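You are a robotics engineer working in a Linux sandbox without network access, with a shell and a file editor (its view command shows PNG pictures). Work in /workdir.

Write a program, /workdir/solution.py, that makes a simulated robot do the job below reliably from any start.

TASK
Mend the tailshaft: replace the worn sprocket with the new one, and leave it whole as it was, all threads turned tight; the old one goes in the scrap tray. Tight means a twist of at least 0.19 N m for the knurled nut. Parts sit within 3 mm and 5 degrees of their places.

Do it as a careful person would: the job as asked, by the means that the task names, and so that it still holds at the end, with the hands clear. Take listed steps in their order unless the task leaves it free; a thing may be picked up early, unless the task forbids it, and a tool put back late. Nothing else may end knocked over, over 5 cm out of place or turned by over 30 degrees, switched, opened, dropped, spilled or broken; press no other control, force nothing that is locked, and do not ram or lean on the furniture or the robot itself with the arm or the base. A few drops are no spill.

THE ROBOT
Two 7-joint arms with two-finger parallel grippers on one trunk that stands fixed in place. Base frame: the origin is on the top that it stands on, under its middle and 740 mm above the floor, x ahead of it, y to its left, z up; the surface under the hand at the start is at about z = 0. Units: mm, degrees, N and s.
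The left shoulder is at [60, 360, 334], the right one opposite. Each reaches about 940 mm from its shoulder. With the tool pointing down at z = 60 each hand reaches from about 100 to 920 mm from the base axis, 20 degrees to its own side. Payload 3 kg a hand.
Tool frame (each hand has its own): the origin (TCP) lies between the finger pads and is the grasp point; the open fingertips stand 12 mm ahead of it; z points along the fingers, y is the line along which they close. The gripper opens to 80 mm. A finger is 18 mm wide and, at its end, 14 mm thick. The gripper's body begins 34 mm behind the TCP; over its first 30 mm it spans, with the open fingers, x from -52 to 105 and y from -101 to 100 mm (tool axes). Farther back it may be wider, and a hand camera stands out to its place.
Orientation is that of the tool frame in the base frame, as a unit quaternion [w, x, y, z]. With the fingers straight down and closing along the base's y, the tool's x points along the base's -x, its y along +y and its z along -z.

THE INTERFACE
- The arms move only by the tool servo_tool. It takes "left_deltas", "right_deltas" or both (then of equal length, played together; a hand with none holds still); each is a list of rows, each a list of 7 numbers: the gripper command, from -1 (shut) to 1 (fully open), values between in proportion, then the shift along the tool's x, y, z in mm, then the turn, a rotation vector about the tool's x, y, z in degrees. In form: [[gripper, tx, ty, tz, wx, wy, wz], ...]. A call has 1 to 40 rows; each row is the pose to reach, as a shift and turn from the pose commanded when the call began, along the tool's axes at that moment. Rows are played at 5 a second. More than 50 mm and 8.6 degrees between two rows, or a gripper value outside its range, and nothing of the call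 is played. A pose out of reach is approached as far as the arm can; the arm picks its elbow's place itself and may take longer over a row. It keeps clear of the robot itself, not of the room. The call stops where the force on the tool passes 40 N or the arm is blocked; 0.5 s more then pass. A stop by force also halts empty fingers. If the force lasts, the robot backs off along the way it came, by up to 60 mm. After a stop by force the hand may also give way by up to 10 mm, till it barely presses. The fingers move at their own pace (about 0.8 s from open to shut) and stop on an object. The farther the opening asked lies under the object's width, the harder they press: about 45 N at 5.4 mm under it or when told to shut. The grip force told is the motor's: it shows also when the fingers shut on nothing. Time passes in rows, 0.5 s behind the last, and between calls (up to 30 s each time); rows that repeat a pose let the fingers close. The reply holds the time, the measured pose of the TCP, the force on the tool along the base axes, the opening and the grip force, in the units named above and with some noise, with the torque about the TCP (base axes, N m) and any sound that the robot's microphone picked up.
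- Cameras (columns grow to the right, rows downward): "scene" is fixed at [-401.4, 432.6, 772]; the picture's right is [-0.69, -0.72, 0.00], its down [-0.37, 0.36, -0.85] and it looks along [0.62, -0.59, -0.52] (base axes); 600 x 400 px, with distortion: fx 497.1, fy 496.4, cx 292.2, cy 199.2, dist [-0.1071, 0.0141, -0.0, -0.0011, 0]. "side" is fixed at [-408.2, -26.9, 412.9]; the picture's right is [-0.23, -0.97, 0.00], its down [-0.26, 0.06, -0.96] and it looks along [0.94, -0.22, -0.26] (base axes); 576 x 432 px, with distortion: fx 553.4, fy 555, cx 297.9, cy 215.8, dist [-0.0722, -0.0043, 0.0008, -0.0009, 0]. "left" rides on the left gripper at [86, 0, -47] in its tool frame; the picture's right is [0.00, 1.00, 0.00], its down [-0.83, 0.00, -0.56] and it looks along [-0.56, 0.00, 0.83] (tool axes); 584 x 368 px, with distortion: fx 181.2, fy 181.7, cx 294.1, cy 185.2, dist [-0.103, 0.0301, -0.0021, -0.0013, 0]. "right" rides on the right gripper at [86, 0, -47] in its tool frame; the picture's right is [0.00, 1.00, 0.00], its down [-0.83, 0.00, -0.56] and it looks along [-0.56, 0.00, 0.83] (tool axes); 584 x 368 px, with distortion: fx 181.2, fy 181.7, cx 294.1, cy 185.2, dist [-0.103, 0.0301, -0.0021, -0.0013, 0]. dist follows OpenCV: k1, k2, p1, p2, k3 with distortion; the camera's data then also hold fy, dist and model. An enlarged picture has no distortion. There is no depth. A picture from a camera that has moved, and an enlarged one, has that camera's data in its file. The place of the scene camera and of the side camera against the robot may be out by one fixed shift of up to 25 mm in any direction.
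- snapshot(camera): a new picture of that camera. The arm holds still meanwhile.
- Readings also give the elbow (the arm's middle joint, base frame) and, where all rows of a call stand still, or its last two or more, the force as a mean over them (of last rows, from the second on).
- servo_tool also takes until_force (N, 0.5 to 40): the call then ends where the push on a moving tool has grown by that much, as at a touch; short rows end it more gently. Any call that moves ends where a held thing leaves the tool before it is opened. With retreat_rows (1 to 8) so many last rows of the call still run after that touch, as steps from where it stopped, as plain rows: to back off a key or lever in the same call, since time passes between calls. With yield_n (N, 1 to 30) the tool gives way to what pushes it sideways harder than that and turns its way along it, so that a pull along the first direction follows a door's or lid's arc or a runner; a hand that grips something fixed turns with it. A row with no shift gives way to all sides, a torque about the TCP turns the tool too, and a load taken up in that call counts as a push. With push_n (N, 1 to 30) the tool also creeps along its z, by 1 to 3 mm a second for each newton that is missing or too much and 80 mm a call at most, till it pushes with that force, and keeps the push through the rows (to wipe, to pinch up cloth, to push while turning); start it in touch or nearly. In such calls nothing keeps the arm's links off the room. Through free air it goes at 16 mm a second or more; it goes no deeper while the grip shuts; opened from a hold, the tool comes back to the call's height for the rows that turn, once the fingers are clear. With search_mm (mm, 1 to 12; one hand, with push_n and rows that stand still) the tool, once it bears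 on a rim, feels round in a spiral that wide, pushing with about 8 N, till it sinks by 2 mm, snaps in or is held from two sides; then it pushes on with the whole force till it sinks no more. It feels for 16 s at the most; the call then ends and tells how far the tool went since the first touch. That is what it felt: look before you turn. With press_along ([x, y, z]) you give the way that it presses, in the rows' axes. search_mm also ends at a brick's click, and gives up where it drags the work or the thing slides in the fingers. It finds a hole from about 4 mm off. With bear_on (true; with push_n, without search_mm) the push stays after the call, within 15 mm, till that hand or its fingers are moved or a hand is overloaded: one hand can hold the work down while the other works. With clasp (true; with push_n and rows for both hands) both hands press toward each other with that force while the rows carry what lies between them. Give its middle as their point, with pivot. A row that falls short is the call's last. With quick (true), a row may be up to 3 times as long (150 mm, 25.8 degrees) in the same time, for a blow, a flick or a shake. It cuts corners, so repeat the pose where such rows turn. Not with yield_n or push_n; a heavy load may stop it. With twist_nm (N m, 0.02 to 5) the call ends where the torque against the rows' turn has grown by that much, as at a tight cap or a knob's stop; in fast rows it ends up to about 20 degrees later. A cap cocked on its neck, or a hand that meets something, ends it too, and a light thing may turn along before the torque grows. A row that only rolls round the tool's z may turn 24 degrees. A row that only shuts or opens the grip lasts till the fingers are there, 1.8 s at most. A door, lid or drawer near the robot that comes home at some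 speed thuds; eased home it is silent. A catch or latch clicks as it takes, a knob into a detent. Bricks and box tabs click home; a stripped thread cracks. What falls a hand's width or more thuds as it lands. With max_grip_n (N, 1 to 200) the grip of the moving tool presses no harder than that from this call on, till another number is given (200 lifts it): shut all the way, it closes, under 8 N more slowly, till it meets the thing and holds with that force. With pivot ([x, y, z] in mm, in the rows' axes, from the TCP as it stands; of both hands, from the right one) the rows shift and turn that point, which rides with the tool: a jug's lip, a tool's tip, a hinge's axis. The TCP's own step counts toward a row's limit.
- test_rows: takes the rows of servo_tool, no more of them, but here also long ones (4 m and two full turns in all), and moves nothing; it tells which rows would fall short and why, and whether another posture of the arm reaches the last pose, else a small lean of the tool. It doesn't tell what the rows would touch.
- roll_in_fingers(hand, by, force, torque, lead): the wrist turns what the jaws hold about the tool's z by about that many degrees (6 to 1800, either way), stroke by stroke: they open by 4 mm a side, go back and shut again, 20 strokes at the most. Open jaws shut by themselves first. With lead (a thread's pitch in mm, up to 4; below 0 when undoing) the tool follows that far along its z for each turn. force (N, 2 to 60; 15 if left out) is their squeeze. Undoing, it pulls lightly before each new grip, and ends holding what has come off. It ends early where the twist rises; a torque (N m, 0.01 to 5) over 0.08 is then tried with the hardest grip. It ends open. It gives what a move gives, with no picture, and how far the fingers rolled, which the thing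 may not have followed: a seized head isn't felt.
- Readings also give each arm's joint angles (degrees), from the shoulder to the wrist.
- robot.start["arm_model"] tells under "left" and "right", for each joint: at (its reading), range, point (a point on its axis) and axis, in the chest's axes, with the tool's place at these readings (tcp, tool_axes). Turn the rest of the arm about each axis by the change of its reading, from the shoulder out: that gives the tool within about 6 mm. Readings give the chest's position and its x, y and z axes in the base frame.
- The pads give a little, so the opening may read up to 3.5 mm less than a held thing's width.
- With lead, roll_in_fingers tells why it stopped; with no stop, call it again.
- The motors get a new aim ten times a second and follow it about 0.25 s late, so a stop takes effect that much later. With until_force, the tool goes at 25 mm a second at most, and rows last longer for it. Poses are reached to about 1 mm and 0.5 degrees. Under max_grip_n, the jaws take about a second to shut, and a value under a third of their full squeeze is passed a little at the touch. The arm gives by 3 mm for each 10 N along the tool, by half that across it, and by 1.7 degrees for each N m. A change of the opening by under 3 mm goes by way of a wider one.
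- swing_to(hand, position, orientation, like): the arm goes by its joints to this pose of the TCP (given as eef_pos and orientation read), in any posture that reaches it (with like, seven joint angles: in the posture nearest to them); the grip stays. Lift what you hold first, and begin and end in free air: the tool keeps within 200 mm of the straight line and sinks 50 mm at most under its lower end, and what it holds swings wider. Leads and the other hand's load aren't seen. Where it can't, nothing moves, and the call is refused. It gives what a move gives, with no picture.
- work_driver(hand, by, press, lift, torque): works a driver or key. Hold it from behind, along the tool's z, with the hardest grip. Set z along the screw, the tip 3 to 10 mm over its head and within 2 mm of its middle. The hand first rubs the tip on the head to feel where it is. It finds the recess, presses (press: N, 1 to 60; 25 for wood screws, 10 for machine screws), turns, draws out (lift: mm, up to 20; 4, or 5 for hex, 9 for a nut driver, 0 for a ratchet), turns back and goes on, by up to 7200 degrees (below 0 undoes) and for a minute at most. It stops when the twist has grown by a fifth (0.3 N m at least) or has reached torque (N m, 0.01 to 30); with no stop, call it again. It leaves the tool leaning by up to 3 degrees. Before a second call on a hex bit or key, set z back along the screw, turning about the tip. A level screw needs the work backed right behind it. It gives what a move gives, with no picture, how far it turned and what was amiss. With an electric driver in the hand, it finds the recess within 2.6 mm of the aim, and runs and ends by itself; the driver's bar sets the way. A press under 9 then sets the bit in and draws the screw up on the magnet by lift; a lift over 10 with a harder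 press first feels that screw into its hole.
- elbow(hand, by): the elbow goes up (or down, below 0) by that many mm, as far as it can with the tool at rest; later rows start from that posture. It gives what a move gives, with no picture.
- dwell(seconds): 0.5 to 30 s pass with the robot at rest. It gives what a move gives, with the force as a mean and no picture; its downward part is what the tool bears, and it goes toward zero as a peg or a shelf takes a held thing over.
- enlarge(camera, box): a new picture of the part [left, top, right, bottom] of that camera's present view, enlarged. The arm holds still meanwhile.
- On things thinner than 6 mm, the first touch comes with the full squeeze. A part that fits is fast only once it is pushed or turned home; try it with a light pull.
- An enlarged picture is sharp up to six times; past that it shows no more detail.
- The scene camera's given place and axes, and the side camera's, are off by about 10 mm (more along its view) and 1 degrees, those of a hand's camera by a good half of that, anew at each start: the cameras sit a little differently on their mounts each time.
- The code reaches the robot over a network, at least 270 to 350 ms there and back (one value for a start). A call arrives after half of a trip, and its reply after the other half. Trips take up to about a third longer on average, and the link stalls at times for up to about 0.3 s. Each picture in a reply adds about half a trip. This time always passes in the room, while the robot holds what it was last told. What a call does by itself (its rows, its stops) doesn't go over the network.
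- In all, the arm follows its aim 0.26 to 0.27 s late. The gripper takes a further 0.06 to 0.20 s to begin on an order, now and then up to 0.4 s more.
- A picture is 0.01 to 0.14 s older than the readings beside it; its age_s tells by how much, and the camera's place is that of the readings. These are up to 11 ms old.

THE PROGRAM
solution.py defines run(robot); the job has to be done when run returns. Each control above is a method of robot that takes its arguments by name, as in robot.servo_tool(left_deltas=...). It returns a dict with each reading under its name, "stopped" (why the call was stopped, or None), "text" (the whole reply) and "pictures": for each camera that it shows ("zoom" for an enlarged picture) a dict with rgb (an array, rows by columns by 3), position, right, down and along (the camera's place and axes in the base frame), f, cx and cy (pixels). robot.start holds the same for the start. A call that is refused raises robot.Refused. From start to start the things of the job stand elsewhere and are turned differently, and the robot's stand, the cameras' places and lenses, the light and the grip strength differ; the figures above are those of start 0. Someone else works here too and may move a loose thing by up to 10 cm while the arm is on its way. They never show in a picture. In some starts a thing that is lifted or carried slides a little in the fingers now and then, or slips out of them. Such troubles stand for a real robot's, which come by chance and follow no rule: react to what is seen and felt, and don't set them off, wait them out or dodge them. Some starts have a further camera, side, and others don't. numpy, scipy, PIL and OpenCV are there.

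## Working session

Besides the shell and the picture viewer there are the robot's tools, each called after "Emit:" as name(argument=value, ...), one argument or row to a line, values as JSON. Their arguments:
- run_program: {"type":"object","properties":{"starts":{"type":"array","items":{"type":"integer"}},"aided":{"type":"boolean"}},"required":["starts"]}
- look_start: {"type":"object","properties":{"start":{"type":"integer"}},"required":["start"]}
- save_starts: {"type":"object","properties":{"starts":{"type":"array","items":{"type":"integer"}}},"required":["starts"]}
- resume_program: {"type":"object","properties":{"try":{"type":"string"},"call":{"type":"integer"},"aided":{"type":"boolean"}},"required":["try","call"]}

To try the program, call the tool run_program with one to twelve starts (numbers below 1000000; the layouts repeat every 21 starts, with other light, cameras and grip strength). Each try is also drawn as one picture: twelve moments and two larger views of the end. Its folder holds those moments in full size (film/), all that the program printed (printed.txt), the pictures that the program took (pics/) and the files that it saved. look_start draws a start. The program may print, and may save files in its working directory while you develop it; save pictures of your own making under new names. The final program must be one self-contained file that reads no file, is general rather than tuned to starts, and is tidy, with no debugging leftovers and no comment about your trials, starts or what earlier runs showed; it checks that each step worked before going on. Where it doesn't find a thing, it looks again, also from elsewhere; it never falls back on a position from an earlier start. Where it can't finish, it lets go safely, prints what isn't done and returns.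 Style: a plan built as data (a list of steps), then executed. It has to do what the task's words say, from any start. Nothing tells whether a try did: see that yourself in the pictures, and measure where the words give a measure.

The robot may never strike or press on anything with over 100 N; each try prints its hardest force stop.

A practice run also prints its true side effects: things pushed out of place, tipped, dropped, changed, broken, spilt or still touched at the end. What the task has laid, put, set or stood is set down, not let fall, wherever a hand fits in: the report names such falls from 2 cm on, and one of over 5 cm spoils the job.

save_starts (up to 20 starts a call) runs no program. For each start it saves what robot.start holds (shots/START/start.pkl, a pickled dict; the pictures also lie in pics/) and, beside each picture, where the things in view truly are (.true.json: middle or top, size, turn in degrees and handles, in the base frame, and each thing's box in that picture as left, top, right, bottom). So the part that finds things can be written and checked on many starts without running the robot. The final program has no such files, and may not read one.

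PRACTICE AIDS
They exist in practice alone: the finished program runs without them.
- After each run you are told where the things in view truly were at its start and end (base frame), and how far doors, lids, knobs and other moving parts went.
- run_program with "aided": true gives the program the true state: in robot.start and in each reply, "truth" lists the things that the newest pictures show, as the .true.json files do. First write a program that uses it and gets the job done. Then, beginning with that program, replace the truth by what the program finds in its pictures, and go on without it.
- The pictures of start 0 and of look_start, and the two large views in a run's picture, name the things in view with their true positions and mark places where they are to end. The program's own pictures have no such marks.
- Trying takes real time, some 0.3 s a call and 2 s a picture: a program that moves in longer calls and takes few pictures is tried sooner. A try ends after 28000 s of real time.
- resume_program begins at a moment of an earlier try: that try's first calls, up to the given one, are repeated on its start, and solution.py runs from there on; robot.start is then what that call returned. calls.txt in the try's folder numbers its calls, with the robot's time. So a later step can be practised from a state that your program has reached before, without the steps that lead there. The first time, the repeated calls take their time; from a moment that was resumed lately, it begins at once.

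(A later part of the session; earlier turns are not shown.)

```bash
cd /workdir && cat src/10_head.py src/15_parts.py src/20_arm.py src/30_room.py
```

```text
"""Mend the tailshaft: strip the shaft, scrap the worn sprocket, fit the new one, rebuild and tighten.

Units are mm, degrees, N and s. A tool pose is (x, y, z, azimuth, tilt): the hand's camera lies
toward the azimuth, and the fingers lean that way by the tilt. Leaning by 45 degrees lets the
tall shaft pass between the gripper's body and its camera.
"""
from collections import namedtuple
from contextlib import suppress
from functools import cached_property
from itertools import islice

import cv2
import numpy as np
from scipy import ndimage, optimize, spatial
from scipy.spatial.transform import Rotation

UP = np.array([0.0, 0.0, 1.0])
HANDS = ("left", "right")


class Trouble(Exception):
    """A step did not work; the message says what was seen or felt."""


class Refusal(Trouble):
    """The robot would not carry out a call."""


class Lost(Trouble):
    """A thing is nowhere to be seen."""


def wrap(angle, period=360.0):
    return (np.asarray(angle) + period / 2) % period - period / 2


def heading(angle):
    a = np.radians(angle)
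    return np.stack([np.cos(a), np.sin(a)], -1)


def bearing_of(vector):
    vector = np.asarray(vector)
    return np.degrees(np.arctan2(vector[..., 1], vector[..., 0]))


def to_local(xy, place):
    """Plane points in the frame of place = (x, y, yaw)."""
    c, s = heading(place[2])
    dx, dy = xy[..., 0] - place[0], xy[..., 1] - place[1]
    return c * dx + s * dy, c * dy - s * dx


def from_local(points, place):
    """Points (..., 3) of a thing that stands at place = (x, y, yaw), in the base frame."""
    place = np.asarray(place, float)
    a = np.radians(place[..., 2:3])
    x, y, z = np.moveaxis(np.asarray(points, float), -1, 0)
    px = place[..., 0:1] + np.cos(a) * x - np.sin(a) * y
    py = place[..., 1:2] + np.sin(a) * x + np.cos(a) * y
    return np.stack([px, py, z + 0 * px], -1)


def placed(points, place):
    """The same for place = (x, y, z, yaw)."""
    return from_local(points, place[..., [0, 1, 3]]) + place[..., None, 2:3] * UP


def other(hand):
    return "left" if hand == "right" else "right"


# ---------------------------------------------------------------- the parts

# bore: its radius, or half its side where it is square. seat: height of the part's underside on the shaft.
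Part = namedtuple("Part", "radius height bore square seat")
NUT, COLLAR, BEARING, SLEEVE = "knurled nut", "thrust collar", "shaft bearing", "spacer sleeve"
DISC, WORN, NEW = "guide disc", "worn sprocket", "new sprocket"
TRAY, SHAFT, BENCH, LEAFLET = "scrap tray", "tailshaft", "bench", "leaflet"
PARTS = {
    NUT: Part(17.6, 15.3, 6.7, False, 114.5),
    COLLAR: Part(13.0, 8.0, 7.7, False, 106.0),
    BEARING: Part(17.5, 12.0, 8.1, False, 94.0),
    SLEEVE: Part(14.0, 16.0, 7.7, False, 78.0),
    DISC: Part(28.0, 12.0, 9.3, True, 66.0),
    WORN: Part(35.0, 28.0, 9.3, True, 38.0),
    NEW: Part(35.0, 28.0, 9.3, True, 38.0),
}
# How a loose part may lie; only the nut's two faces differ.
UPRIGHT, UPSIDE_DOWN, ON_EDGE, LEANING = "upright", "upside down", "on edge", "leaning"
# The shaft is square up to its shoulder, round up to its step, and threaded above that.
PLATE_TOP, SHOULDER, STEP, SHAFT_TOP, THREAD_START, PITCH = 10.0, 75.5, 112.0, 130.0, 124.7, 1.75
HUB_RADIUS, TEETH_TOP, TOOTH_ANGLE = 20.7, 20.0, 30.0
BOSS_RADIUS, BOSS_HEIGHT = 11.0, 5.0  # under the nut
TRAY_HALF, TRAY_RIM, TRAY_FLOOR = (75.0, 60.0), 30.0, 4.0
LEAFLET_HALF, LEAFLET_SECTION = 210.0, np.array([[-96.5, 0], [38, 265], [96.5, 0]])  # a tent of card

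# tips: how far the fingers' lowest corner stays over the part's underside.
# period: the jaws meet the part alike after a turn of so many degrees.
# landing: the same hold with the hand leaning the other way, to tip the part over as it is set down.
# beyond: how far the part's middle lies beyond the usual grasp point, where the hand cannot get nearer.
Grasp = namedtuple("Grasp", "tilt tips width period fits_shaft landing beyond", defaults=[None, 0.0])
LOWEST_TIPS = 1.6


def snag_of(name):
    """The height of a part's underside where it may catch on its way down the shaft."""
    return THREAD_START if name == NUT else SHOULDER if PARTS[name].square else STEP


def finger_drop(tilt):
    """How far the fingers' lowest corner is under the TCP."""
    return heading(abs(tilt)) @ [12, 9]


def tipping_grasp(half_length, half_height, width, period, tilt, landing_tilt):
    grasp = Grasp(tilt, max(LOWEST_TIPS, half_height - finger_drop(tilt)), width, period, False)
    (ahead, _, up), (c, s) = grip_offset(grasp), heading(tilt - landing_tilt)
    tips = (ahead + half_length) * s - up * c - finger_drop(landing_tilt)
    return grasp._replace(landing=grasp._replace(tilt=landing_tilt, tips=max(LOWEST_TIPS, tips)))


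def near_side_grasps(grasps):
    """Those of the grasps that lean well, moved to the near side of the part."""
    return [grasp._replace(beyond=grasp.width / (6 if grasp.tilt > 0 else -4), fits_shaft=False)
            for grasp in grasps if grasp.tilt == 45 or grasp.tilt < -20]


def grasps_of(name, lie=UPRIGHT):
    """The ways to hold a part, the best first. One that cannot be tipped over where it lies is moved as it is."""
    part = PARTS[name]
    width = 2 * part.radius
    if lie == LEANING:
        return [grasp._replace(fits_shaft=False) for grasp in grasps_of(name)]
    if lie == UPSIDE_DOWN:
        return [tipping_grasp(part.radius, part.height / 2, width, 5, 47, -30)] + grasps_of(name, LEANING)
    if lie == ON_EDGE:
        return [tipping_grasp(part.height / 2, part.radius, width, period, tilt, landing) for period, tilt, landing in
                ((360, 30, -22), (360, 45, -22), (180, 30, -22), (180, 45, -22), (180, 15, -30), (180, 0, -30))]
    if name in (WORN, NEW):
        by_hub = [Grasp(tilt, TEETH_TOP + 1.2, 2 * HUB_RADIUS, 3, False) for tilt in (0, 20, 35, 45, 55, -15, -28)]
        return [Grasp(45, 6.5, width, TOOTH_ANGLE, True)] + by_hub + near_side_grasps(by_hub)
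    fitting = {NUT: [0], SLEEVE: [45], DISC: [45]}.get(name, [0, 45])
    tilts = fitting + [tilt for tilt in (0, 45, 25, -22) if tilt not in fitting]
    grasps = [Grasp(tilt, LOWEST_TIPS, width, 5, tilt in fitting) for tilt in tilts]
    return grasps + near_side_grasps(grasps)


def opening_for(grasp):
    return min(80.0, grasp.width + 16)


def grip_offset(grasp):
    """The middle of the part's underside from the TCP: toward the azimuth, to its left, up."""
    c, s = heading(abs(grasp.tilt))
    return np.array([max(0.0, 12.5 * s - 9 * c) + grasp.beyond, 0.0, -grasp.tips - finger_drop(grasp.tilt)])


def holding_poses(place, azimuths, tilt, offset):
    """The tool poses (n, 5) that have a part so held at place = (x, y, z, yaw)."""
    azimuths = np.atleast_1d(azimuths).astype(float)
    turns = np.stack([0 * azimuths, 0 * azimuths, azimuths], -1)
    position = place[:3] - from_local(offset[None], turns)[:, 0]
    return np.column_stack([position, azimuths, np.full_like(azimuths, tilt)])


def part_balls(name, tilt, offset):
    """Balls over a held part, in the tool frame."""
    part = PARTS[name]
    size = min(part.height / 2 + 2, part.radius)
    ring = (part.radius - size + 2) * heading(np.arange(0, 360, 45))
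    centres = np.column_stack([ring, np.full(8, part.height / 2)]) + offset
    return np.column_stack([centres @ tool_axes([0, 0, 0, 0, tilt]), np.full(8, size)])


# ---------------------------------------------------------------- the arms

BASE = {"left": np.array([60.0, 360.0, 1.0]), "right": np.array([60.0, -360.0, 1.0])}
SIGN = {"left": np.array([-1.0, 1, -1, 1, -1, 1, -1]), "right": np.ones(7)}
Q_MIN = np.array([-164.0, -99, -164, 6, -164, -33, -209])
Q_MAX = np.array([164.0, 99, 164, 174, 164, 179, 119])
# With all joints at zero an arm stands straight up; its joints turn about z and y in turn.
JOINT_POINT = np.array([[0, 0, 333], [0, 0, 333], [0, 0, 333], [82.5, 0, 649],
                        [0, 0, 1033], [0, 0, 1033], [-88, 0, 1033]])
JOINT_AXIS = np.array([[0.0, j % 2, 1 - j % 2] for j in range(7)])
TCP_AT_ZERO = np.array([-88.0, 0.0, 1240.0])
# Balls that cover the right arm in that posture: link, x, y, z, radius. The left arm is its mirror image.
# The last five are the hand, roughly.
ARM_BALLS = np.array([
    [0, 0, 0, 170, 62], [0, 0, -20, 245, 60], [0, 0, -72, 333, 58], [0, 0, -25, 333, 58],
    [1, 0, 72, 333, 58], [1, 0, 25, 333, 58], [1, 0, 20, 425, 60], [1, 0, 0, 500, 58],
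    [2, 10, 0, 565, 58], [2, 82, 58, 649, 55], [2, 55, 30, 620, 55],
    [3, 82, -58, 649, 55], [3, 40, -25, 690, 55], [3, 0, 0, 745, 56],
    [4, 0, 0, 805, 56], [4, 0, 45, 855, 45], [4, 0, 78, 905, 33], [4, 0, 90, 960, 33],
    [4, 0, 82, 1033, 49], [4, 0, 35, 1033, 49],
    [5, 0, 0, 1033, 50], [5, -45, 0, 1025, 48], [5, -88, 0, 995, 48], [5, -88, 0, 1045, 48],
    [6, -88, 0, 1100, 46], [6, -88, 65, 1118, 26], [6, -88, -65, 1118, 26],
    [6, -88, 0, 1180, 42], [6, -88, 66, 1180, 40], [6, -88, -66, 1180, 40], [6, -88, 0, 1230, 35],
    [6, 4, 0, 1185, 22]], float)
BALL_LINK = ARM_BALLS[:, 0].astype(int)
ARM_RADII = ARM_BALLS[:, 4]
INNER, OUTER, FREE_LINKS = slice(0, 9), slice(18, None), slice(8, -5)
# Balls over the gripper's body, its block and its camera, in the tool frame: x, y, z, radius.
HAND_BALLS = np.array(
    [[x, y, -42, 9] for x in (-12, 12) for y in np.linspace(-93, 93, 9)]
    + [[0, y, -75, 25] for y in np.linspace(-78, 78, 5)]
    + [[-46, y, z, 9] for y in (-10, 10) for z in (-40, -66)]
    + [[92, 0, -55, 21], [65, 0, -76, 9], [42, 0, -88, 9]], float)
CAMERA_AT = np.array([86.0, 0, -47])


def finger_balls(width):
    return np.array([[0, s * (width / 2 + y), z, r] for s in (-1, 1)
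                     for y, z, r in ((6, 3, 9), (10, -12, 9), (18, -27, 10))], float)


def tool_axes(pose):
    """Rotation matrices (..., 3, 3) of poses (..., 5)."""
    pose = np.asarray(pose, float)
    a, t = np.radians(pose[..., 3]), np.radians(pose[..., 4])
    ca, sa, ct, st = np.cos(a), np.sin(a), np.cos(t), np.sin(t)
    rows = [[ct * ca, sa, st * ca], [ct * sa, -ca, st * sa], [st, 0 * st, -ct]]
    return np.stack([np.stack(r, -1) for r in rows], -2)


def pose_from(position, axes):
    azimuth = np.degrees(np.arctan2(axes[0, 1], -axes[1, 1]))
    return np.array([*position, azimuth, np.degrees(np.arctan2(axes[2, 0], -axes[2, 2]))])


def turned(frame, joint, angle):
    """frame (..., 3, 3) turned by angle (radians) about that joint's own axis."""
    i, j = (2, 0) if joint % 2 else (0, 1)
    c, s = np.cos(angle)[..., None], np.sin(angle)[..., None]
    out = frame.copy()
    out[..., i] = c * frame[..., i] + s * frame[..., j]
    out[..., j] = c * frame[..., j] - s * frame[..., i]
    return out


def link_frames(hand, q):
    """Axes (..., 7, 3, 3) and joint points (..., 7, 3) of the links for joint angles (..., 7)."""
    q = np.radians(np.asarray(q) * SIGN[hand])
    frame = np.broadcast_to(np.eye(3), q.shape[:-1] + (3, 3))
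    point, last, frames, points = BASE[hand], np.zeros(3), [], []
    for j in range(7):
        point = point + frame @ (JOINT_POINT[j] - last)
        frame, last = turned(frame, j, q[..., j]), JOINT_POINT[j]
        frames.append(frame)
        points.append(point)
    return np.stack(frames, -3), np.stack(points, -2)


def tool_place(frames, points):
    axes = frames[..., 6, :, :]
    return points[..., 6, :] + axes @ (TCP_AT_ZERO - JOINT_POINT[6]), axes


def arm_centres(hand, q):
    frames, points = link_frames(hand, q)
    offsets = (ARM_BALLS[:, 1:4] - JOINT_POINT[BALL_LINK]) * [1, SIGN[hand][0], 1]
    return points[..., BALL_LINK, :] + np.einsum("...kab,kb->...ka", frames[..., BALL_LINK, :, :], offsets)


def tool_centres(position, axes, balls):
    return position[..., None, :] + balls[:, :3] @ np.swapaxes(axes, -1, -2)


def follow(hand, q, positions, goals):
    """Joint angles (n, m, 7) along tool places (n, m), by least joint motion as the robot does it.

    NaN from where a path cannot be followed.
    """
    path, lost = [], np.zeros(len(q), bool)
    for k in range(positions.shape[1]):
        for _ in range(3):
            frames, points = link_frames(hand, q)
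            position, axes = tool_place(frames, points)
            twist = 0.5 * np.cross(axes, goals[:, k], axis=1).sum(2)
            error = np.concatenate([(positions[:, k] - position) / 1000, twist], 1)
            spin = np.einsum("njab,jb->nja", frames, JOINT_AXIS) * SIGN[hand][:, None]
            columns = np.concatenate([np.cross(spin, position[:, None] - points) / 1000, spin], 2)
            gram = np.swapaxes(columns, 1, 2) @ columns + 2e-5 * np.eye(6)
            step = np.degrees(columns @ np.linalg.solve(gram, error[..., None]))[..., 0]
            q = q + step * np.minimum(1, 15 / (np.abs(step).max(1, keepdims=True) + 1e-9))
        lost |= np.abs(step).max(1) > 1
        path.append(np.where(lost[:, None], np.nan, q))
    return np.stack(path, 1)


def joint_room(q):
    """Degrees left to the nearest joint limit; NaN counts as none."""
    return np.nan_to_num(np.minimum(q - Q_MIN, Q_MAX - q).min(-1), nan=-99.0)


def postures(hand, poses):
    """All postures (n, m, 7) that reach poses (n, 5), over the last joint's range; NaN where none."""
    upper, fore = np.hypot(82.5, 316), np.hypot(82.5, 384)
    q7 = np.radians(np.arange(Q_MIN[6] + 6, Q_MAX[6] - 5, 3.0)) * SIGN[hand][6] + np.zeros((len(poses), 1))
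    frame6 = turned(np.broadcast_to(tool_axes(poses)[:, None], q7.shape + (3, 3)), 6, -q7)
    reach = poses[:, None, :3] - frame6 @ (TCP_AT_ZERO - JOINT_POINT[5]) - BASE[hand] - JOINT_POINT[0]
    span = np.linalg.norm(reach, axis=-1)
    u, found = reach / span[..., None], []
    with np.errstate(invalid="ignore", divide="ignore"):
        q4 = (np.arctan2(82.5, 316) + np.arctan2(82.5, 384)
              + np.arccos((span ** 2 - upper ** 2 - fore ** 2) / (2 * upper * fore)))
        lean = q4 - np.arctan2(82.5 - 82.5 * np.cos(q4) + 384 * np.sin(q4),
                               316 + 82.5 * np.sin(q4) + 384 * np.cos(q4))
        along = (u * frame6[..., 1]).sum(-1)
        across = frame6[..., 1] - along[..., None] * u
        size = np.linalg.norm(across, axis=-1)
        across, c = across / size[..., None], -along / (np.tan(lean) * size)
        for swivel in (1, -1):
            e = c[..., None] * across + swivel * np.sqrt(1 - c * c)[..., None] * np.cross(u, across)
            forearm, hinge = np.cos(lean)[..., None] * u + np.sin(lean)[..., None] * e, np.cross(u, e)
            frame4 = np.stack([np.cross(hinge, forearm), hinge, forearm], -1)
            frame3, m = turned(frame4, 3, -q4), np.swapaxes(frame4, -1, -2) @ frame6
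            q5, q6 = np.arctan2(-m[..., 0, 1], m[..., 1, 1]), np.arctan2(-m[..., 2, 0], m[..., 2, 2])
            for s in (1, -1):
                found.append(np.stack([np.arctan2(s * frame3[..., 1, 2], s * frame3[..., 0, 2]),
                                       s * np.arccos(np.clip(frame3[..., 2, 2], -1, 1)),
                                       np.arctan2(s * frame3[..., 2, 1], -s * frame3[..., 2, 0]),
                                       q4, q5, q6, q7], -1))
    return np.degrees(np.concatenate(found, 1)) * SIGN[hand]


# ---------------------------------------------------------------- the room

CELL = 5.0
GRID = np.stack(np.meshgrid(np.arange(-700, 1100, CELL), np.arange(-1100, 1100, CELL), indexing="ij"), -1)
LEAFLET_MARGIN = 9.0
TALL = 280.0  # taken as the height of whatever hides a large piece of the bench
# Upright solids: x, y, yaw, half length, half width, rounding, top.
ARM_FEET = np.array([[18, 360, 0, 64, 45, 50, 40], [18, -360, 0, 64, 45, 50, 40],
                     [22, 360, 0, 38, 14, 68, 145], [22, -360, 0, 38, 14, 68, 145]], float)
TRUNK = np.vstack([[0, 0, 0, 0, 0, 51, 44], [0, 0, 0, 27, 27, 8, 110], ARM_FEET])
MAST_PLATE, MAST_PLATE_HEIGHTS = np.array([[-19.0, 0, 0, 90, 21, 5, 110]]), (86.0, 110.0)  # it overhangs
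POLE_FOOT, POLE_AXIS, POLE_RADIUS = np.array([27.0, 0, 0]), np.array([-0.196, 0, 0.9806]), 24.0
MAST_BALLS = np.array([[*(POLE_FOOT + POLE_AXIS * s), 32] for s in range(110, 900, 25)] + [[0, 0, 25, 58]]
                      + [[x, 0, 100, 35] for x in range(-110, 61, 28)])


def cells_at(z):
    return np.dstack([GRID, np.full(GRID.shape[:2], z)])


def on_grid(field, points):
    cells = (points[..., :2] - GRID[0, 0]) / CELL
    flat = ndimage.map_coordinates(field, cells.reshape(-1, 2).T, order=1, mode="nearest")
    return flat.reshape(points.shape[:-1])


def distance_from(mask):
    """Signed distance (mm) of each cell from the cells of a mask."""
    outer, inner = (cv2.distanceTransform(m.astype(np.uint8), cv2.DIST_L2, 5) for m in (~mask, mask))
    return CELL * np.clip(np.where(mask, 0.5 - inner, outer - 0.5), -400, 400)


def hull_of(points):
    """The mask of the cells within the convex hull of the points."""
    mask = np.zeros(GRID.shape[:2], np.uint8)
    if len(points):
        cells = np.round((points - GRID[0, 0]) / CELL).astype(np.int32)[:, ::-1]
        cv2.fillConvexPoly(mask, cv2.convexHull(cells), 1)
    return mask > 0


def beyond(first, second):
    """Signed distance from a corner, given the signed distances from its two sides."""
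    return np.hypot(np.maximum(first, 0), np.maximum(second, 0)) + np.minimum(np.maximum(first, second), 0)


def beside_solids(points, solids):
    """Level distances (..., m) of points from upright solids."""
    c, s = heading(solids[:, 2]).T
    dx, dy = points[..., 0:1] - solids[:, 0], points[..., 1:2] - solids[:, 1]
    along, across = np.abs(c * dx + s * dy) - solids[:, 3], np.abs(c * dy - s * dx) - solids[:, 4]
    return beyond(along, across) - solids[:, 5]


def from_solids(points, solids):
    return beyond(beside_solids(points, solids), points[..., 2:3] - solids[:, 6]).min(-1)


def from_pole(points):
    offset = points - POLE_FOOT
    return np.linalg.norm(offset - (offset @ POLE_AXIS)[..., None] * POLE_AXIS, axis=-1) - POLE_RADIUS


def from_mast_plate(points):
    low, high = MAST_PLATE_HEIGHTS
    return beyond(beside_solids(points, MAST_PLATE)[..., 0], np.maximum(low - points[..., 2], points[..., 2] - high))


def from_leaflet(points, place):
    """Distance from the leaflet, a tent of card that stands at place = (x, y, yaw)."""
    x, y = to_local(points, place)
    slopes = []
    for foot, ridge in zip(LEAFLET_SECTION, LEAFLET_SECTION[1:]):
        dy, dz = (ridge - foot) / np.linalg.norm(ridge - foot)
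        slopes.append(dy * (points[..., 2] - foot[1]) - dz * (y - foot[0]))
    return beyond(np.abs(x) - LEAFLET_HALF, np.maximum.reduce(slopes + [points[..., 2] - LEAFLET_SECTION[1, 1]]))


def between_balls(centres, radii, others, other_radii):
    """The least gap (...) between two sets of balls."""
    square = ((centres ** 2).sum(-1)[..., None] + (others ** 2).sum(-1)[..., None, :]
              - 2 * centres @ np.swapaxes(others, -1, -2))
    return (np.sqrt(np.maximum(square, 0)) - radii[:, None] - other_radii).min((-1, -2))


class Room:
    """What is known of the surroundings. Gaps are in mm beyond the margins that must be kept."""

    def __init__(self, joints):
        self.places = {}  # name -> (x, y, z of the underside, yaw)
        self.lies = dict.fromkeys(PARTS, UPRIGHT)
        self.lost = set()  # things that may not be at those places
        self.unfelt = {}  # part that the jaws lost and have not held since -> heights on the shaft where it is not
        self.taken = []  # spots on the bench where something was felt
        self.leaflet, self.leaflet_margin = None, LEAFLET_MARGIN
        self.seen_low = np.zeros(GRID.shape[:2], bool)
        ring = heading(np.arange(0, 360, 30))
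        self.indoors = [BASE[hand][:2] + 250 * ring for hand in HANDS]
        for hand in HANDS:
            centres = arm_centres(hand, joints[hand])
            self.indoors.append((centres[:, None, :2] + ARM_RADII[:, None, None] * ring).reshape(-1, 2))
        self.under_robot = beside_solids(GRID, np.vstack([TRUNK, MAST_PLATE])).min(-1)
        self.add_view(self.seen_low)

    def add_view(self, low):
        """Take in the cells that a picture shows to hold nothing tall."""
        self.seen_low = self.seen_low | low
        hidden = ~self.seen_low & (self.under_robot > 30)
        if self.leaflet is not None:
            x, y = to_local(GRID, self.leaflet)
            hidden &= (np.abs(x) > LEAFLET_HALF + 30) | (y < LEAFLET_SECTION[0, 0] - 30) | (y > LEAFLET_SECTION[1, 0])
        core = distance_from(hidden) < -55
        self.from_tall = distance_from(hidden & (distance_from(core) < 85))
        patches, _ = ndimage.label(distance_from(self.seen_low) < -10)
        bench = GRID[(patches > 0) & (np.bincount(patches.ravel())[patches] > (120 / CELL) ** 2)]
        self.off_bench = distance_from(hull_of(bench))
        self.from_walls = distance_from(~hull_of(np.vstack(self.indoors + [bench])))

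    def vacant(self, name):
        """The cells of the bench that no other known thing takes up."""
        free = beside_solids(GRID, self.solids([name])).min(-1) > 5
        if self.leaflet is not None:
            free &= from_leaflet(cells_at(0), self.leaflet) > -LEAFLET_MARGIN
        return free & (self.off_bench < 0)

    def set_shaft(self, middle, yaw):
        """Note where the shaft stands, whole and with the worn sprocket on it."""
        self.places[SHAFT] = np.array([*middle, 0, yaw])
        self.places.update({name: np.array([*middle, PARTS[name].seat, yaw]) for name in PARTS if name != NEW})

    def solids_of(self, name):
        x, y, z, yaw = self.places[name]
        if name == SHAFT:
            return [[x, y, 0, 0, 0, 9, SHAFT_TOP], [x, y, 0, 0, 0, 30, 38],
                    [x, y, yaw, 50, 38, 0, 12], [x, y, yaw, 76, 14, 0, 14]]
        if name == TRAY:
            a, b = TRAY_HALF
            sides = from_local([[a - 4, 0, 0], [4 - a, 0, 0], [0, b - 4, 0], [0, 4 - b, 0]], (x, y, yaw))
            return [[*side[:2], yaw, *half, 4, TRAY_RIM]
                    for side, half in zip(sides, [(0, b - 4)] * 2 + [(a - 4, 0)] * 2)]
        part = PARTS[name]
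        return [[x, y, 0, 0, 0, part.radius, z + (2 * part.radius if self.lies[name] == ON_EDGE else part.height)]]

    def solids(self, skip=()):
        return np.vstack([TRUNK] + [self.solids_of(name) for name in self.places if name not in skip])

    def at_shaft(self, place):
        return SHAFT in self.places and bool(np.hypot(*(place - self.places[SHAFT])[:2]) < 8)

    def on_shaft(self, name):
        return name in self.places and self.at_shaft(self.places[name])

    def in_tray(self, place):
        return bool((np.abs(to_local(place, self.places[TRAY][[0, 1, 3]])) < TRAY_HALF).all())

    def stack(self):
        """The shaft and the parts on it."""
        return [name for name in self.places if self.on_shaft(name)]

    def stack_balls(self):
        """Balls over the shaft and the parts on it."""
        stem = [[*self.places[SHAFT][:2], z, 12] for z in np.arange(SHAFT_TOP, 30, -10)]
        return stem + [[*self.places[name][:3] + PARTS[name].height / 2 * UP, PARTS[name].radius + 3]
                       for name in PARTS if self.on_shaft(name)]

    def ball_gap(self, centres, radii, solids):
        tall = beyond(on_grid(self.from_tall, centres), centres[..., 2] - TALL) - 8
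        nearest = np.minimum.reduce([tall, on_grid(self.from_walls, centres), from_pole(centres) - 4,
                                     from_mast_plate(centres) - 3, from_solids(centres, solids) - 3,
                                     from_solids(centres, ARM_FEET) - 26])
        if self.leaflet is not None:
            nearest = np.minimum(nearest, from_leaflet(centres, self.leaflet) - self.leaflet_margin)
        return (nearest - radii).min(-1)

    def tool_gap(self, position, axes, balls, skip=()):
        return self.ball_gap(tool_centres(position, axes, balls), balls[:, 3], self.solids(skip))

    def arm_gap(self, hand, q, other_joints):
        """The gap round an arm's links: to the room, to the other arm and to itself."""
        centres = arm_centres(hand, q)
        links, radii = centres[..., FREE_LINKS, :], ARM_RADII[FREE_LINKS] + 12
        solids = self.solids()
        others = arm_centres(other(hand), other_joints)
        return np.minimum.reduce([
            self.ball_gap(links, radii, solids[solids[:, 6] > 45]),
            (links[..., 2] - radii).min(-1) - 35,
            (from_pole(centres) - ARM_RADII).min(-1) - 25,
            between_balls(centres, ARM_RADII, others, ARM_RADII) - 30,
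            between_balls(centres[..., OUTER, :], ARM_RADII[OUTER],
                          centres[..., INNER, :], ARM_RADII[INNER]) - 25])

    def whole_gap(self, hand, q, balls, other_joints):
        position, axes = tool_place(*link_frames(hand, q))
        over_bench = (tool_centres(position, axes, balls)[..., 2] - balls[:, 3]).min(-1) - 12
        return np.minimum.reduce([self.arm_gap(hand, q, other_joints), over_bench,
                                  self.tool_gap(position, axes, balls)])

    def free_spots(self, name, hand):
        """Places on the bare bench and in a hand's reach for a part, each with a cost, the handiest first.

        A part should still be within reach if it is moved a little, so places near the robot's body cost much.
        """
        radius, spots = PARTS[name].radius, GRID[::4, ::4].reshape(-1, 2)
        spots = spots[np.abs(np.hypot(*(spots - BASE[hand][:2]).T) - 480) < 290]
        solids = np.vstack([self.solids([name]), MAST_PLATE, [*self.places[TRAY][[0, 1, 3]], *TRAY_HALF, 0, TRAY_RIM]]
                           + [[*spot, 0, 0, 0, 50, TRAY_RIM] for spot in self.taken])
        beside = beside_solids(spots, solids) - radius
        high = np.minimum(beside[:, solids[:, 6] > 45].min(1), on_grid(self.from_tall, spots) - radius)
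        bare = np.minimum(beside.min(1), on_grid(distance_from(~self.seen_low), spots) - radius + 15)
        cost = (np.hypot(*(spots - self.places[SHAFT][:2]).T) + 2 * np.maximum(0, 130 - high)
                + 3 * np.maximum(0, 50 - bare) + 6 * np.maximum(0, 160 - on_grid(self.under_robot, spots))
                + 3 * np.maximum(0, on_grid(self.off_bench, spots) + 150))
        if name != NEW and NEW in self.places and not self.on_shaft(NEW):
            cost += np.maximum(0, 150 - np.hypot(*(spots - self.places[NEW][:2]).T))
        chosen = []
        for i in np.argsort(cost):
            if bare[i] > 25 and all(np.hypot(*(spots[i] - spots[j])) > 55 for j in chosen):
                chosen.append(i)
                yield np.array([*spots[i], 0.0, 0.0]), 0.12 * (cost[i] - cost[chosen[0]])
```

```bash
cd /workdir && cat src/40_plan.py src/50_motion.py
```

```text
# ---------------------------------------------------------------- choosing postures and ways

# A working pose, and the posture from which the hand comes straight down to it by rise.
Stance = namedtuple("Stance", "cost hand pose rise joints")


def raised(pose, by):
    return np.asarray(pose, float) + np.multiply.outer(by, [0, 0, 1, 0, 0])


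def tool_balls(width):
    return np.vstack([HAND_BALLS, finger_balls(width)])


def arched_way(start, end, height, ramp, bow, count):
    """So many evenly spaced poses after start, up to end, and the number of slow rows that they are worth.

    The way rises by height over its higher end, ramps over a share of its length, and bows to the left.
    """
    share = np.linspace(0, 1, 200)
    poses, top = start + np.outer(share, end - start), max(start[2], end[2]) + height
    poses[:, :2] += np.outer(bow * np.sin(np.pi * share), heading(bearing_of(end - start) + 90))
    poses[:, 2] = np.minimum(np.interp(share, [0, ramp], [start[2], top]),
                             np.interp(share, [1 - ramp, 1], [top, end[2]]))
    rows = np.cumsum(np.linalg.norm(np.diff(poses, axis=0, prepend=[start]) / [22, 22, 22, 7, 7], axis=1))
    return np.column_stack([np.interp(np.linspace(0, rows[-1], count + 1)[1:], rows, c) for c in poses.T]), rows[-1]


def keeps_clear(gap, growth):
    """Whether the gaps (..., n) along a way are ample; away from a tight end they must widen, at growth a way."""
    widening = np.multiply.outer(growth, np.linspace(0, 1, gap.shape[-1]))
    needed = np.minimum(gap[..., :1] + widening, gap[..., -1:] + widening[..., ::-1])
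    return (gap >= np.minimum(12, needed) - 3).all(-1)


def awkwardness(q, gap):
    """A cost for postures that are near a limit or near an obstacle; infinite where they won't do."""
    room = joint_room(q)
    cost = np.maximum(0, 22 - room) + 0.8 * np.maximum(0, 30 - gap)
    return np.where((room > 3) & (gap > 0), cost, np.inf)


class Planner:
    def __init__(self, room, arms):
        self.room, self.arms = room, arms
        self.rest = {}  # the posture in which each arm is out of the other's way
        self.refused = []  # stances that the robot could not take
        self.random = np.random.default_rng(0)

    def other_joints(self, hand):
        return self.rest.get(other(hand), self.arms.joints(other(hand)))

    def posture_cost(self, hand, q):
        cost, sound = np.full(q.shape[:-1], np.inf), joint_room(q) > 3
        if sound.any():
            gap = self.room.arm_gap(hand, q[sound], self.other_joints(hand))
            cost[sound] = awkwardness(q[sound], gap)
        return cost

    def refusal_cost(self, hand, poses):
        cost = np.zeros(len(poses))
        for stance in self.refused:
            here = np.linalg.norm(poses[:, :3] - stance.pose[:3], axis=1) < 30
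            turn = np.abs(wrap(poses[:, 3] - stance.pose[3])) + np.abs(poses[:, 4] - stance.pose[4])
            cost += here * (stance.hand == hand) * np.where(turn < 8, 1e6, np.maximum(0, 45 - turn))
        return np.where(cost < 1e6, cost, np.inf)

    def stances(self, hand, poses, rise, balls, skip=()):
        """A stance for each of the poses that has one, the best first."""
        line = raised(poses[:, None], np.linspace(0, rise, 2 + int(rise // 30)))
        gap = self.room.tool_gap(line[..., :3], tool_axes(line), balls, skip).min(1)
        crowding = np.where(gap > 0, 0.8 * np.maximum(0, 20 - gap), np.inf) + self.refusal_cost(hand, poses)
        open_ways = np.nonzero(np.isfinite(crowding))[0]
        if not len(open_ways):
            return []
        open_ways = open_ways[::-(-len(open_ways) // 24)]
        line, crowding = line[open_ways], crowding[open_ways]
        q = postures(hand, line[:, 0])
        effort = (0.12 * np.abs(q - self.arms.joints(hand)).max(-1)
                  + 0.05 * np.abs(q[..., 2]) + 0.03 * np.abs(q[..., 4]))
        first = np.nan_to_num(self.posture_cost(hand, q) + effort, nan=np.inf, posinf=np.inf)
        order = np.argsort(first, axis=1)[:, [0, 4, 12]]
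        i, k = np.nonzero(np.isfinite(np.take_along_axis(first, order, 1)))
        if not len(i):
            return []
        j = order[i, k]
        path = follow(hand, q[i, j], line[i, :, :3], tool_axes(line[i]))
        cost = self.posture_cost(hand, path).max(1) + effort[i, j] + crowding[i]
        best = {}
        for n in np.argsort(cost)[:np.isfinite(cost).sum()]:
            best.setdefault(i[n], Stance(cost[n], hand, line[i[n], 0], rise, path[n, -1]))
        return list(best.values())

    def roll(self, hand, position, rise):
        """The widest sweep of the upright hand about a point: a stance at its middle, and half its angle."""
        poses = np.array([[*position, azimuth, 0] for azimuth in range(0, 360, 15)], float)
        balls, stack, turns = tool_balls(50), self.room.stack(), np.arange(0, 85, 6.0)
        found = self.stances(hand, poses, rise, balls, stack)
        if not found:
            return None, 0
        poses, q = np.array([s.pose for s in found]), np.array([s.joints for s in found])
        line = raised(poses[:, None], np.linspace(rise, 0, 3))
        q, worst = follow(hand, q, line[..., :3], tool_axes(line))[:, -1], 0
        for way in (1, -1):
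            arc = poses[:, None] + np.multiply.outer(way * turns, [0, 0, 0, 1, 0])
            path = follow(hand, np.nan_to_num(q), arc[..., :3], tool_axes(arc))
            gap = self.room.tool_gap(arc[..., :3], tool_axes(arc), balls, stack)
            cost = np.where(gap > 2, self.posture_cost(hand, path), np.inf)
            worst = np.maximum(worst, np.maximum.accumulate(cost, 1))
        total = worst + 2500 / (turns + 0.1) + 0.3 * np.array([s.cost for s in found])[:, None]
        i, k = np.unravel_index(np.argmin(total), total.shape)
        return (found[i]._replace(cost=total[i, k]), turns[k]) if np.isfinite(total[i, k]) else (None, 0)

    def choose_rest(self, hand, work):
        """A posture that keeps this arm far from the work points."""
        low, high = [-160, -25, -20, 25, -20, 20, -120], [160, 25, 20, 150, 20, 120, 60]
        q = self.random.uniform(low, high, (1500, 7))
        gap = self.room.whole_gap(hand, q, tool_balls(80), self.arms.joints(other(hand)))
        centres = arm_centres(hand, q)[:, 7:]
        apart = between_balls(centres, ARM_RADII[7:], work, np.zeros(len(work)))
        effort = 0.25 * np.abs(q - self.arms.joints(hand)).max(-1)
        self.rest[hand] = q[np.argmax(np.minimum(apart, 330) + 4 * np.minimum(gap, 30) - effort)]

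    def level_way(self, stance, balls):
        """Rows by which a held part goes level and low to over a stance, near its posture; none if there is no way."""
        hand, q = stance.hand, self.arms.joints(stance.hand)
        start, end = self.arms.aimed(hand), raised(stance.pose, stance.rise)
        turn = wrap(end[3] - start[3])
        ends = [np.array([*end[:3], start[3] + each, end[4]]) for each in (turn, turn - 360 * np.sign(turn))]
        for height in (0, 50, 110):
            shapes = [(start, end, height, ramp, bow) for bow in (0, 50, -50, 110, -110)
                      for ramp in (0.6, 0.3, 0.03) for end in ends]
            poses, rows = map(np.array, zip(*(arched_way(*shape, 50) for shape in shapes)))
            path = follow(hand, np.tile(q, (len(shapes), 1)), poses[..., :3], tool_axes(poses))
            good = (joint_room(path).min(1) > 2) & (np.abs(path[:, -1] - stance.joints)[:, 3:].max(1) < 45)
            for i in np.nonzero(good)[0]:
                gap = self.room.whole_gap(hand, np.vstack([q, path[i]]), balls, self.arms.joints(other(hand)))
                if keeps_clear(gap, 3 * rows[i]):
                    return arched_way(*shapes[i], 1 + int(rows[i]))[0]
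        return []

    def swings_clear(self, hand, starts, ends, balls, count):
        """Which straight joint paths (n, 7) keep their distance, and the robot's rules for a swing."""
        share = np.linspace(0, 1, count)
        q = starts[:, None] + share[:, None] * (ends - starts)[:, None]
        gap = self.room.whole_gap(hand, q, balls, self.arms.joints(other(hand)))
        tool = tool_place(*link_frames(hand, q))[0]
        chord = tool[:, :1] + share[:, None] * (tool[:, -1:] - tool[:, :1])
        growth = np.minimum(0.15 * np.abs(ends - starts).max(1), np.linalg.norm(tool[:, -1] - tool[:, 0], axis=1))
        return (keeps_clear(gap, growth) & (np.linalg.norm(tool - chord, axis=-1).max(1) < 170)
                & (tool[..., 2].min(1) > tool[:, [0, -1], 2].min(1) - 35))

    def straightened(self, hand, path, balls):
        """The few postures of a path by which it can be gone after its first; empty if it is not clear."""
        if len(path) == 1:
            return []
        for k in range(len(path) - 1, 0, -1):
            count = 4 + int(np.abs(path[k] - path[0]).max() / 1.5)
            if self.swings_clear(hand, path[0][None], path[k][None], balls, count)[0]:
                rest = self.straightened(hand, path[k:], balls)
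                return [path[k]] + rest if rest or k == len(path) - 1 else []
        return []

    def branches(self, hand, tree, targets, reach, balls):
        """New paths that lead on from those of a tree, toward the targets."""
        tips = np.array([path[-1] for path in tree])
        distances = spatial.distance.cdist(targets, tips)
        nearest, distance = distances.argmin(1), distances.min(1)
        ends = tips[nearest] + (targets - tips[nearest]) * (reach / np.maximum(distance, reach))[:, None]
        good = (distance > 3) & (self.room.whole_gap(hand, ends, balls, self.arms.joints(other(hand))) > 8)
        if good.any():
            good[good] = self.swings_clear(hand, tips[nearest[good]], ends[good], balls, 8)
        return [tree[i] + [end] for i, end in zip(nearest[good], ends[good])]

    def routes(self, hand, goal, balls):
        """Lists of postures that lead to the goal by straight joint paths: trees grow from both ends till they meet."""
        ends = np.array([self.arms.joints(hand), goal])
        yield from filter(None, [self.straightened(hand, list(ends), balls)])
        position, axes = tool_place(*link_frames(hand, ends))
        heights = np.multiply.outer(np.arange(40, 401, 40), UP)
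        lifted = follow(hand, ends, position[:, None] + heights, np.repeat(axes[:, None], len(heights), 1))
        anchors = np.vstack([ends, lifted.reshape(-1, 7)])
        anchors, trees = anchors[joint_room(anchors) > 0], [[[end]] for end in ends]
        for spread, reach, thrift in [(12, 999, 1), (35, 999, 1)] + [(25, 40, 0.2), (80, 60, 0.2)] * 20:
            pairs = anchors[self.random.integers(len(anchors), size=(2, 120))]
            share = self.random.uniform(size=(120, 1))
            mixed = share * pairs[0] + (1 - share) * pairs[1] + self.random.normal(0, spread, (120, 7))
            targets, old = np.vstack([anchors, np.clip(mixed, Q_MIN + 8, Q_MAX - 8)]), [len(tree) for tree in trees]
            for tree in trees:
                tree += self.branches(hand, tree, targets, reach, balls)
            out, home = (np.array([path[-1] for path in tree]) for tree in trees)
            between = spatial.distance.cdist(out, home)
            cost = between + 60 * (between > 0) + thrift * np.add.outer(
                np.linalg.norm(out - ends[0], axis=1), np.linalg.norm(home - goal, axis=1))
            cost[:old[0], :old[1]] = np.inf
            for some in np.split(np.argsort(cost, axis=None)[:240 if thrift == 1 else 80], [40]):
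                i, j = np.unravel_index(some, cost.shape)
                clear = self.swings_clear(hand, out[i], home[j], balls, 8) if len(some) else []
                paths = [trees[0][a] + trees[1][b][::-1] for a, b in zip(i[clear], j[clear])][:6]
                yield from filter(None, (self.straightened(hand, path, balls) for path in paths))


# ---------------------------------------------------------------- talking to the robot

class Arms:
    """Sends moves, and keeps the newest readings and the pose that each hand was last told."""

    def __init__(self, robot):
        self.robot, self.reply = robot, robot.start
        self.aim = {hand: self.place(hand) for hand in HANDS}
        self.opening = {hand: 80.0 for hand in HANDS}

    def call(self, method, **arguments):
        try:
            reply = getattr(self.robot, method)(**arguments)
        except self.robot.Refused as refusal:
            raise Refusal(f"{method} was refused ({refusal})") from None
        if "left_eef_pos" in reply:
            self.reply = reply
        return reply

    def joints(self, hand):
        return np.array(self.reply[f"{hand}_joint angles"], float)

    def width(self, hand):
        return self.reply[f"{hand}_gripper_width"]

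    def place(self, hand):
        w, x, y, z = self.reply[f"{hand}_orientation"]
        return np.array(self.reply[f"{hand}_eef_pos"], float), Rotation.from_quat([x, y, z, w]).as_matrix()

    def pose(self, hand):
        return pose_from(*self.place(hand))

    def aimed(self, hand):
        return pose_from(*self.aim[hand])

    def rows(self, hand, positions, axes, openings=None):
        start, frame = self.aim[hand]
        openings = np.full(len(positions), self.opening[hand] if openings is None else openings)
        turns = Rotation.from_matrix(frame.T @ axes).as_rotvec(degrees=True)
        rows = np.column_stack([np.clip(openings / 40 - 1, -1, 1), (positions - start) @ frame, turns])
        return {f"{hand}_deltas": rows.round(4).tolist()}

    def send(self, hand, positions, axes, openings=None, **options):
        """Go through the tool places; gives the reason if the hand did not get to the last one."""
        reply = self.call("servo_tool", **self.rows(hand, positions, axes, openings), **options)
        stop = reply["stopped"] or ("out of reach" if "out of reach" in reply["text"] else None)
        upright = max(np.ptp(positions[:, :2], axis=0).max(), 60 * np.ptp(axes, axis=0).max()) < 0.5
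        self.aim[hand] = positions[-1], axes[-1]
        if openings is not None:
            self.opening[hand] = openings[-1]
        if stop and "on the row's line" in stop and upright:
            self.aim[hand] = np.append(positions[-1, :2], self.pose(hand)[2]), axes[-1]
        elif stop or "push_n" in options or "yield_n" in options:
            self.aim[hand] = self.place(hand)
        return stop

    def play(self, hand, poses, openings=None, **options):
        return self.send(hand, poses[:, :3], tool_axes(poses), openings, **options)

    def stay(self, hand, count, **options):
        return self.send(hand, *(np.array([each] * count) for each in self.aim[hand]), **options)

    def upright_line(self, hand, z, step, gentle=0.0):
        """Tool places straight up or down to a height, in short steps over the last gentle mm."""
        position, axes = self.aim[hand]
        way = z - position[2]
        left = np.concatenate([np.arange(abs(way) - step, gentle, -step), np.arange(min(gentle, abs(way)), 0, -2), [0]])
        return position + np.outer(way - np.sign(way) * left, UP), np.array([axes] * len(left))

    def can_sink(self, hand, z):
        return "fall short" not in self.call("test_rows", **self.rows(hand, *self.upright_line(hand, z, 40)))["text"]

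    def set_jaws(self, hand, opening):
        self.opening[hand] = float(min(opening, 80.0))
        self.stay(hand, 1)

    def twist(self, hand, angle, torque):
        """Turn the nut on by an angle, or till it is tight; gives the reason for a stop."""
        reply = self.call("roll_in_fingers", hand=hand, by=float(angle), force=25, lead=PITCH, torque=torque)
        self.aim[hand], self.opening[hand] = self.place(hand), self.width(hand)
        return reply["stopped"]

    def swing(self, hand, joints, pose=None):
        """Go by the joints to a posture, in shorter legs if need be; pose is where exactly its tool is meant to be."""
        position, axes = tool_place(*link_frames(hand, joints)) if pose is None else (pose[:3], tool_axes(pose))
        x, y, z, w = Rotation.from_matrix(axes).as_quat().tolist()
        try:
            self.call("swing_to", hand=hand, position=position.tolist(), orientation=[w, x, y, z], like=joints.tolist())
        except Refusal:
            if np.abs(joints - self.joints(hand)).max() < 8:
                raise
            return self.swing(hand, (self.joints(hand) + joints) / 2) and self.swing(hand, joints, pose)
        arrived = not self.reply["stopped"] and np.linalg.norm(self.place(hand)[0] - position) < 5
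        self.aim[hand] = (position, axes) if arrived else self.place(hand)
        found, meant = arm_centres(hand, np.array([self.joints(hand), joints]))[:, FREE_LINKS]
        return arrived and np.linalg.norm(found - meant, axis=1).max() < 40
```

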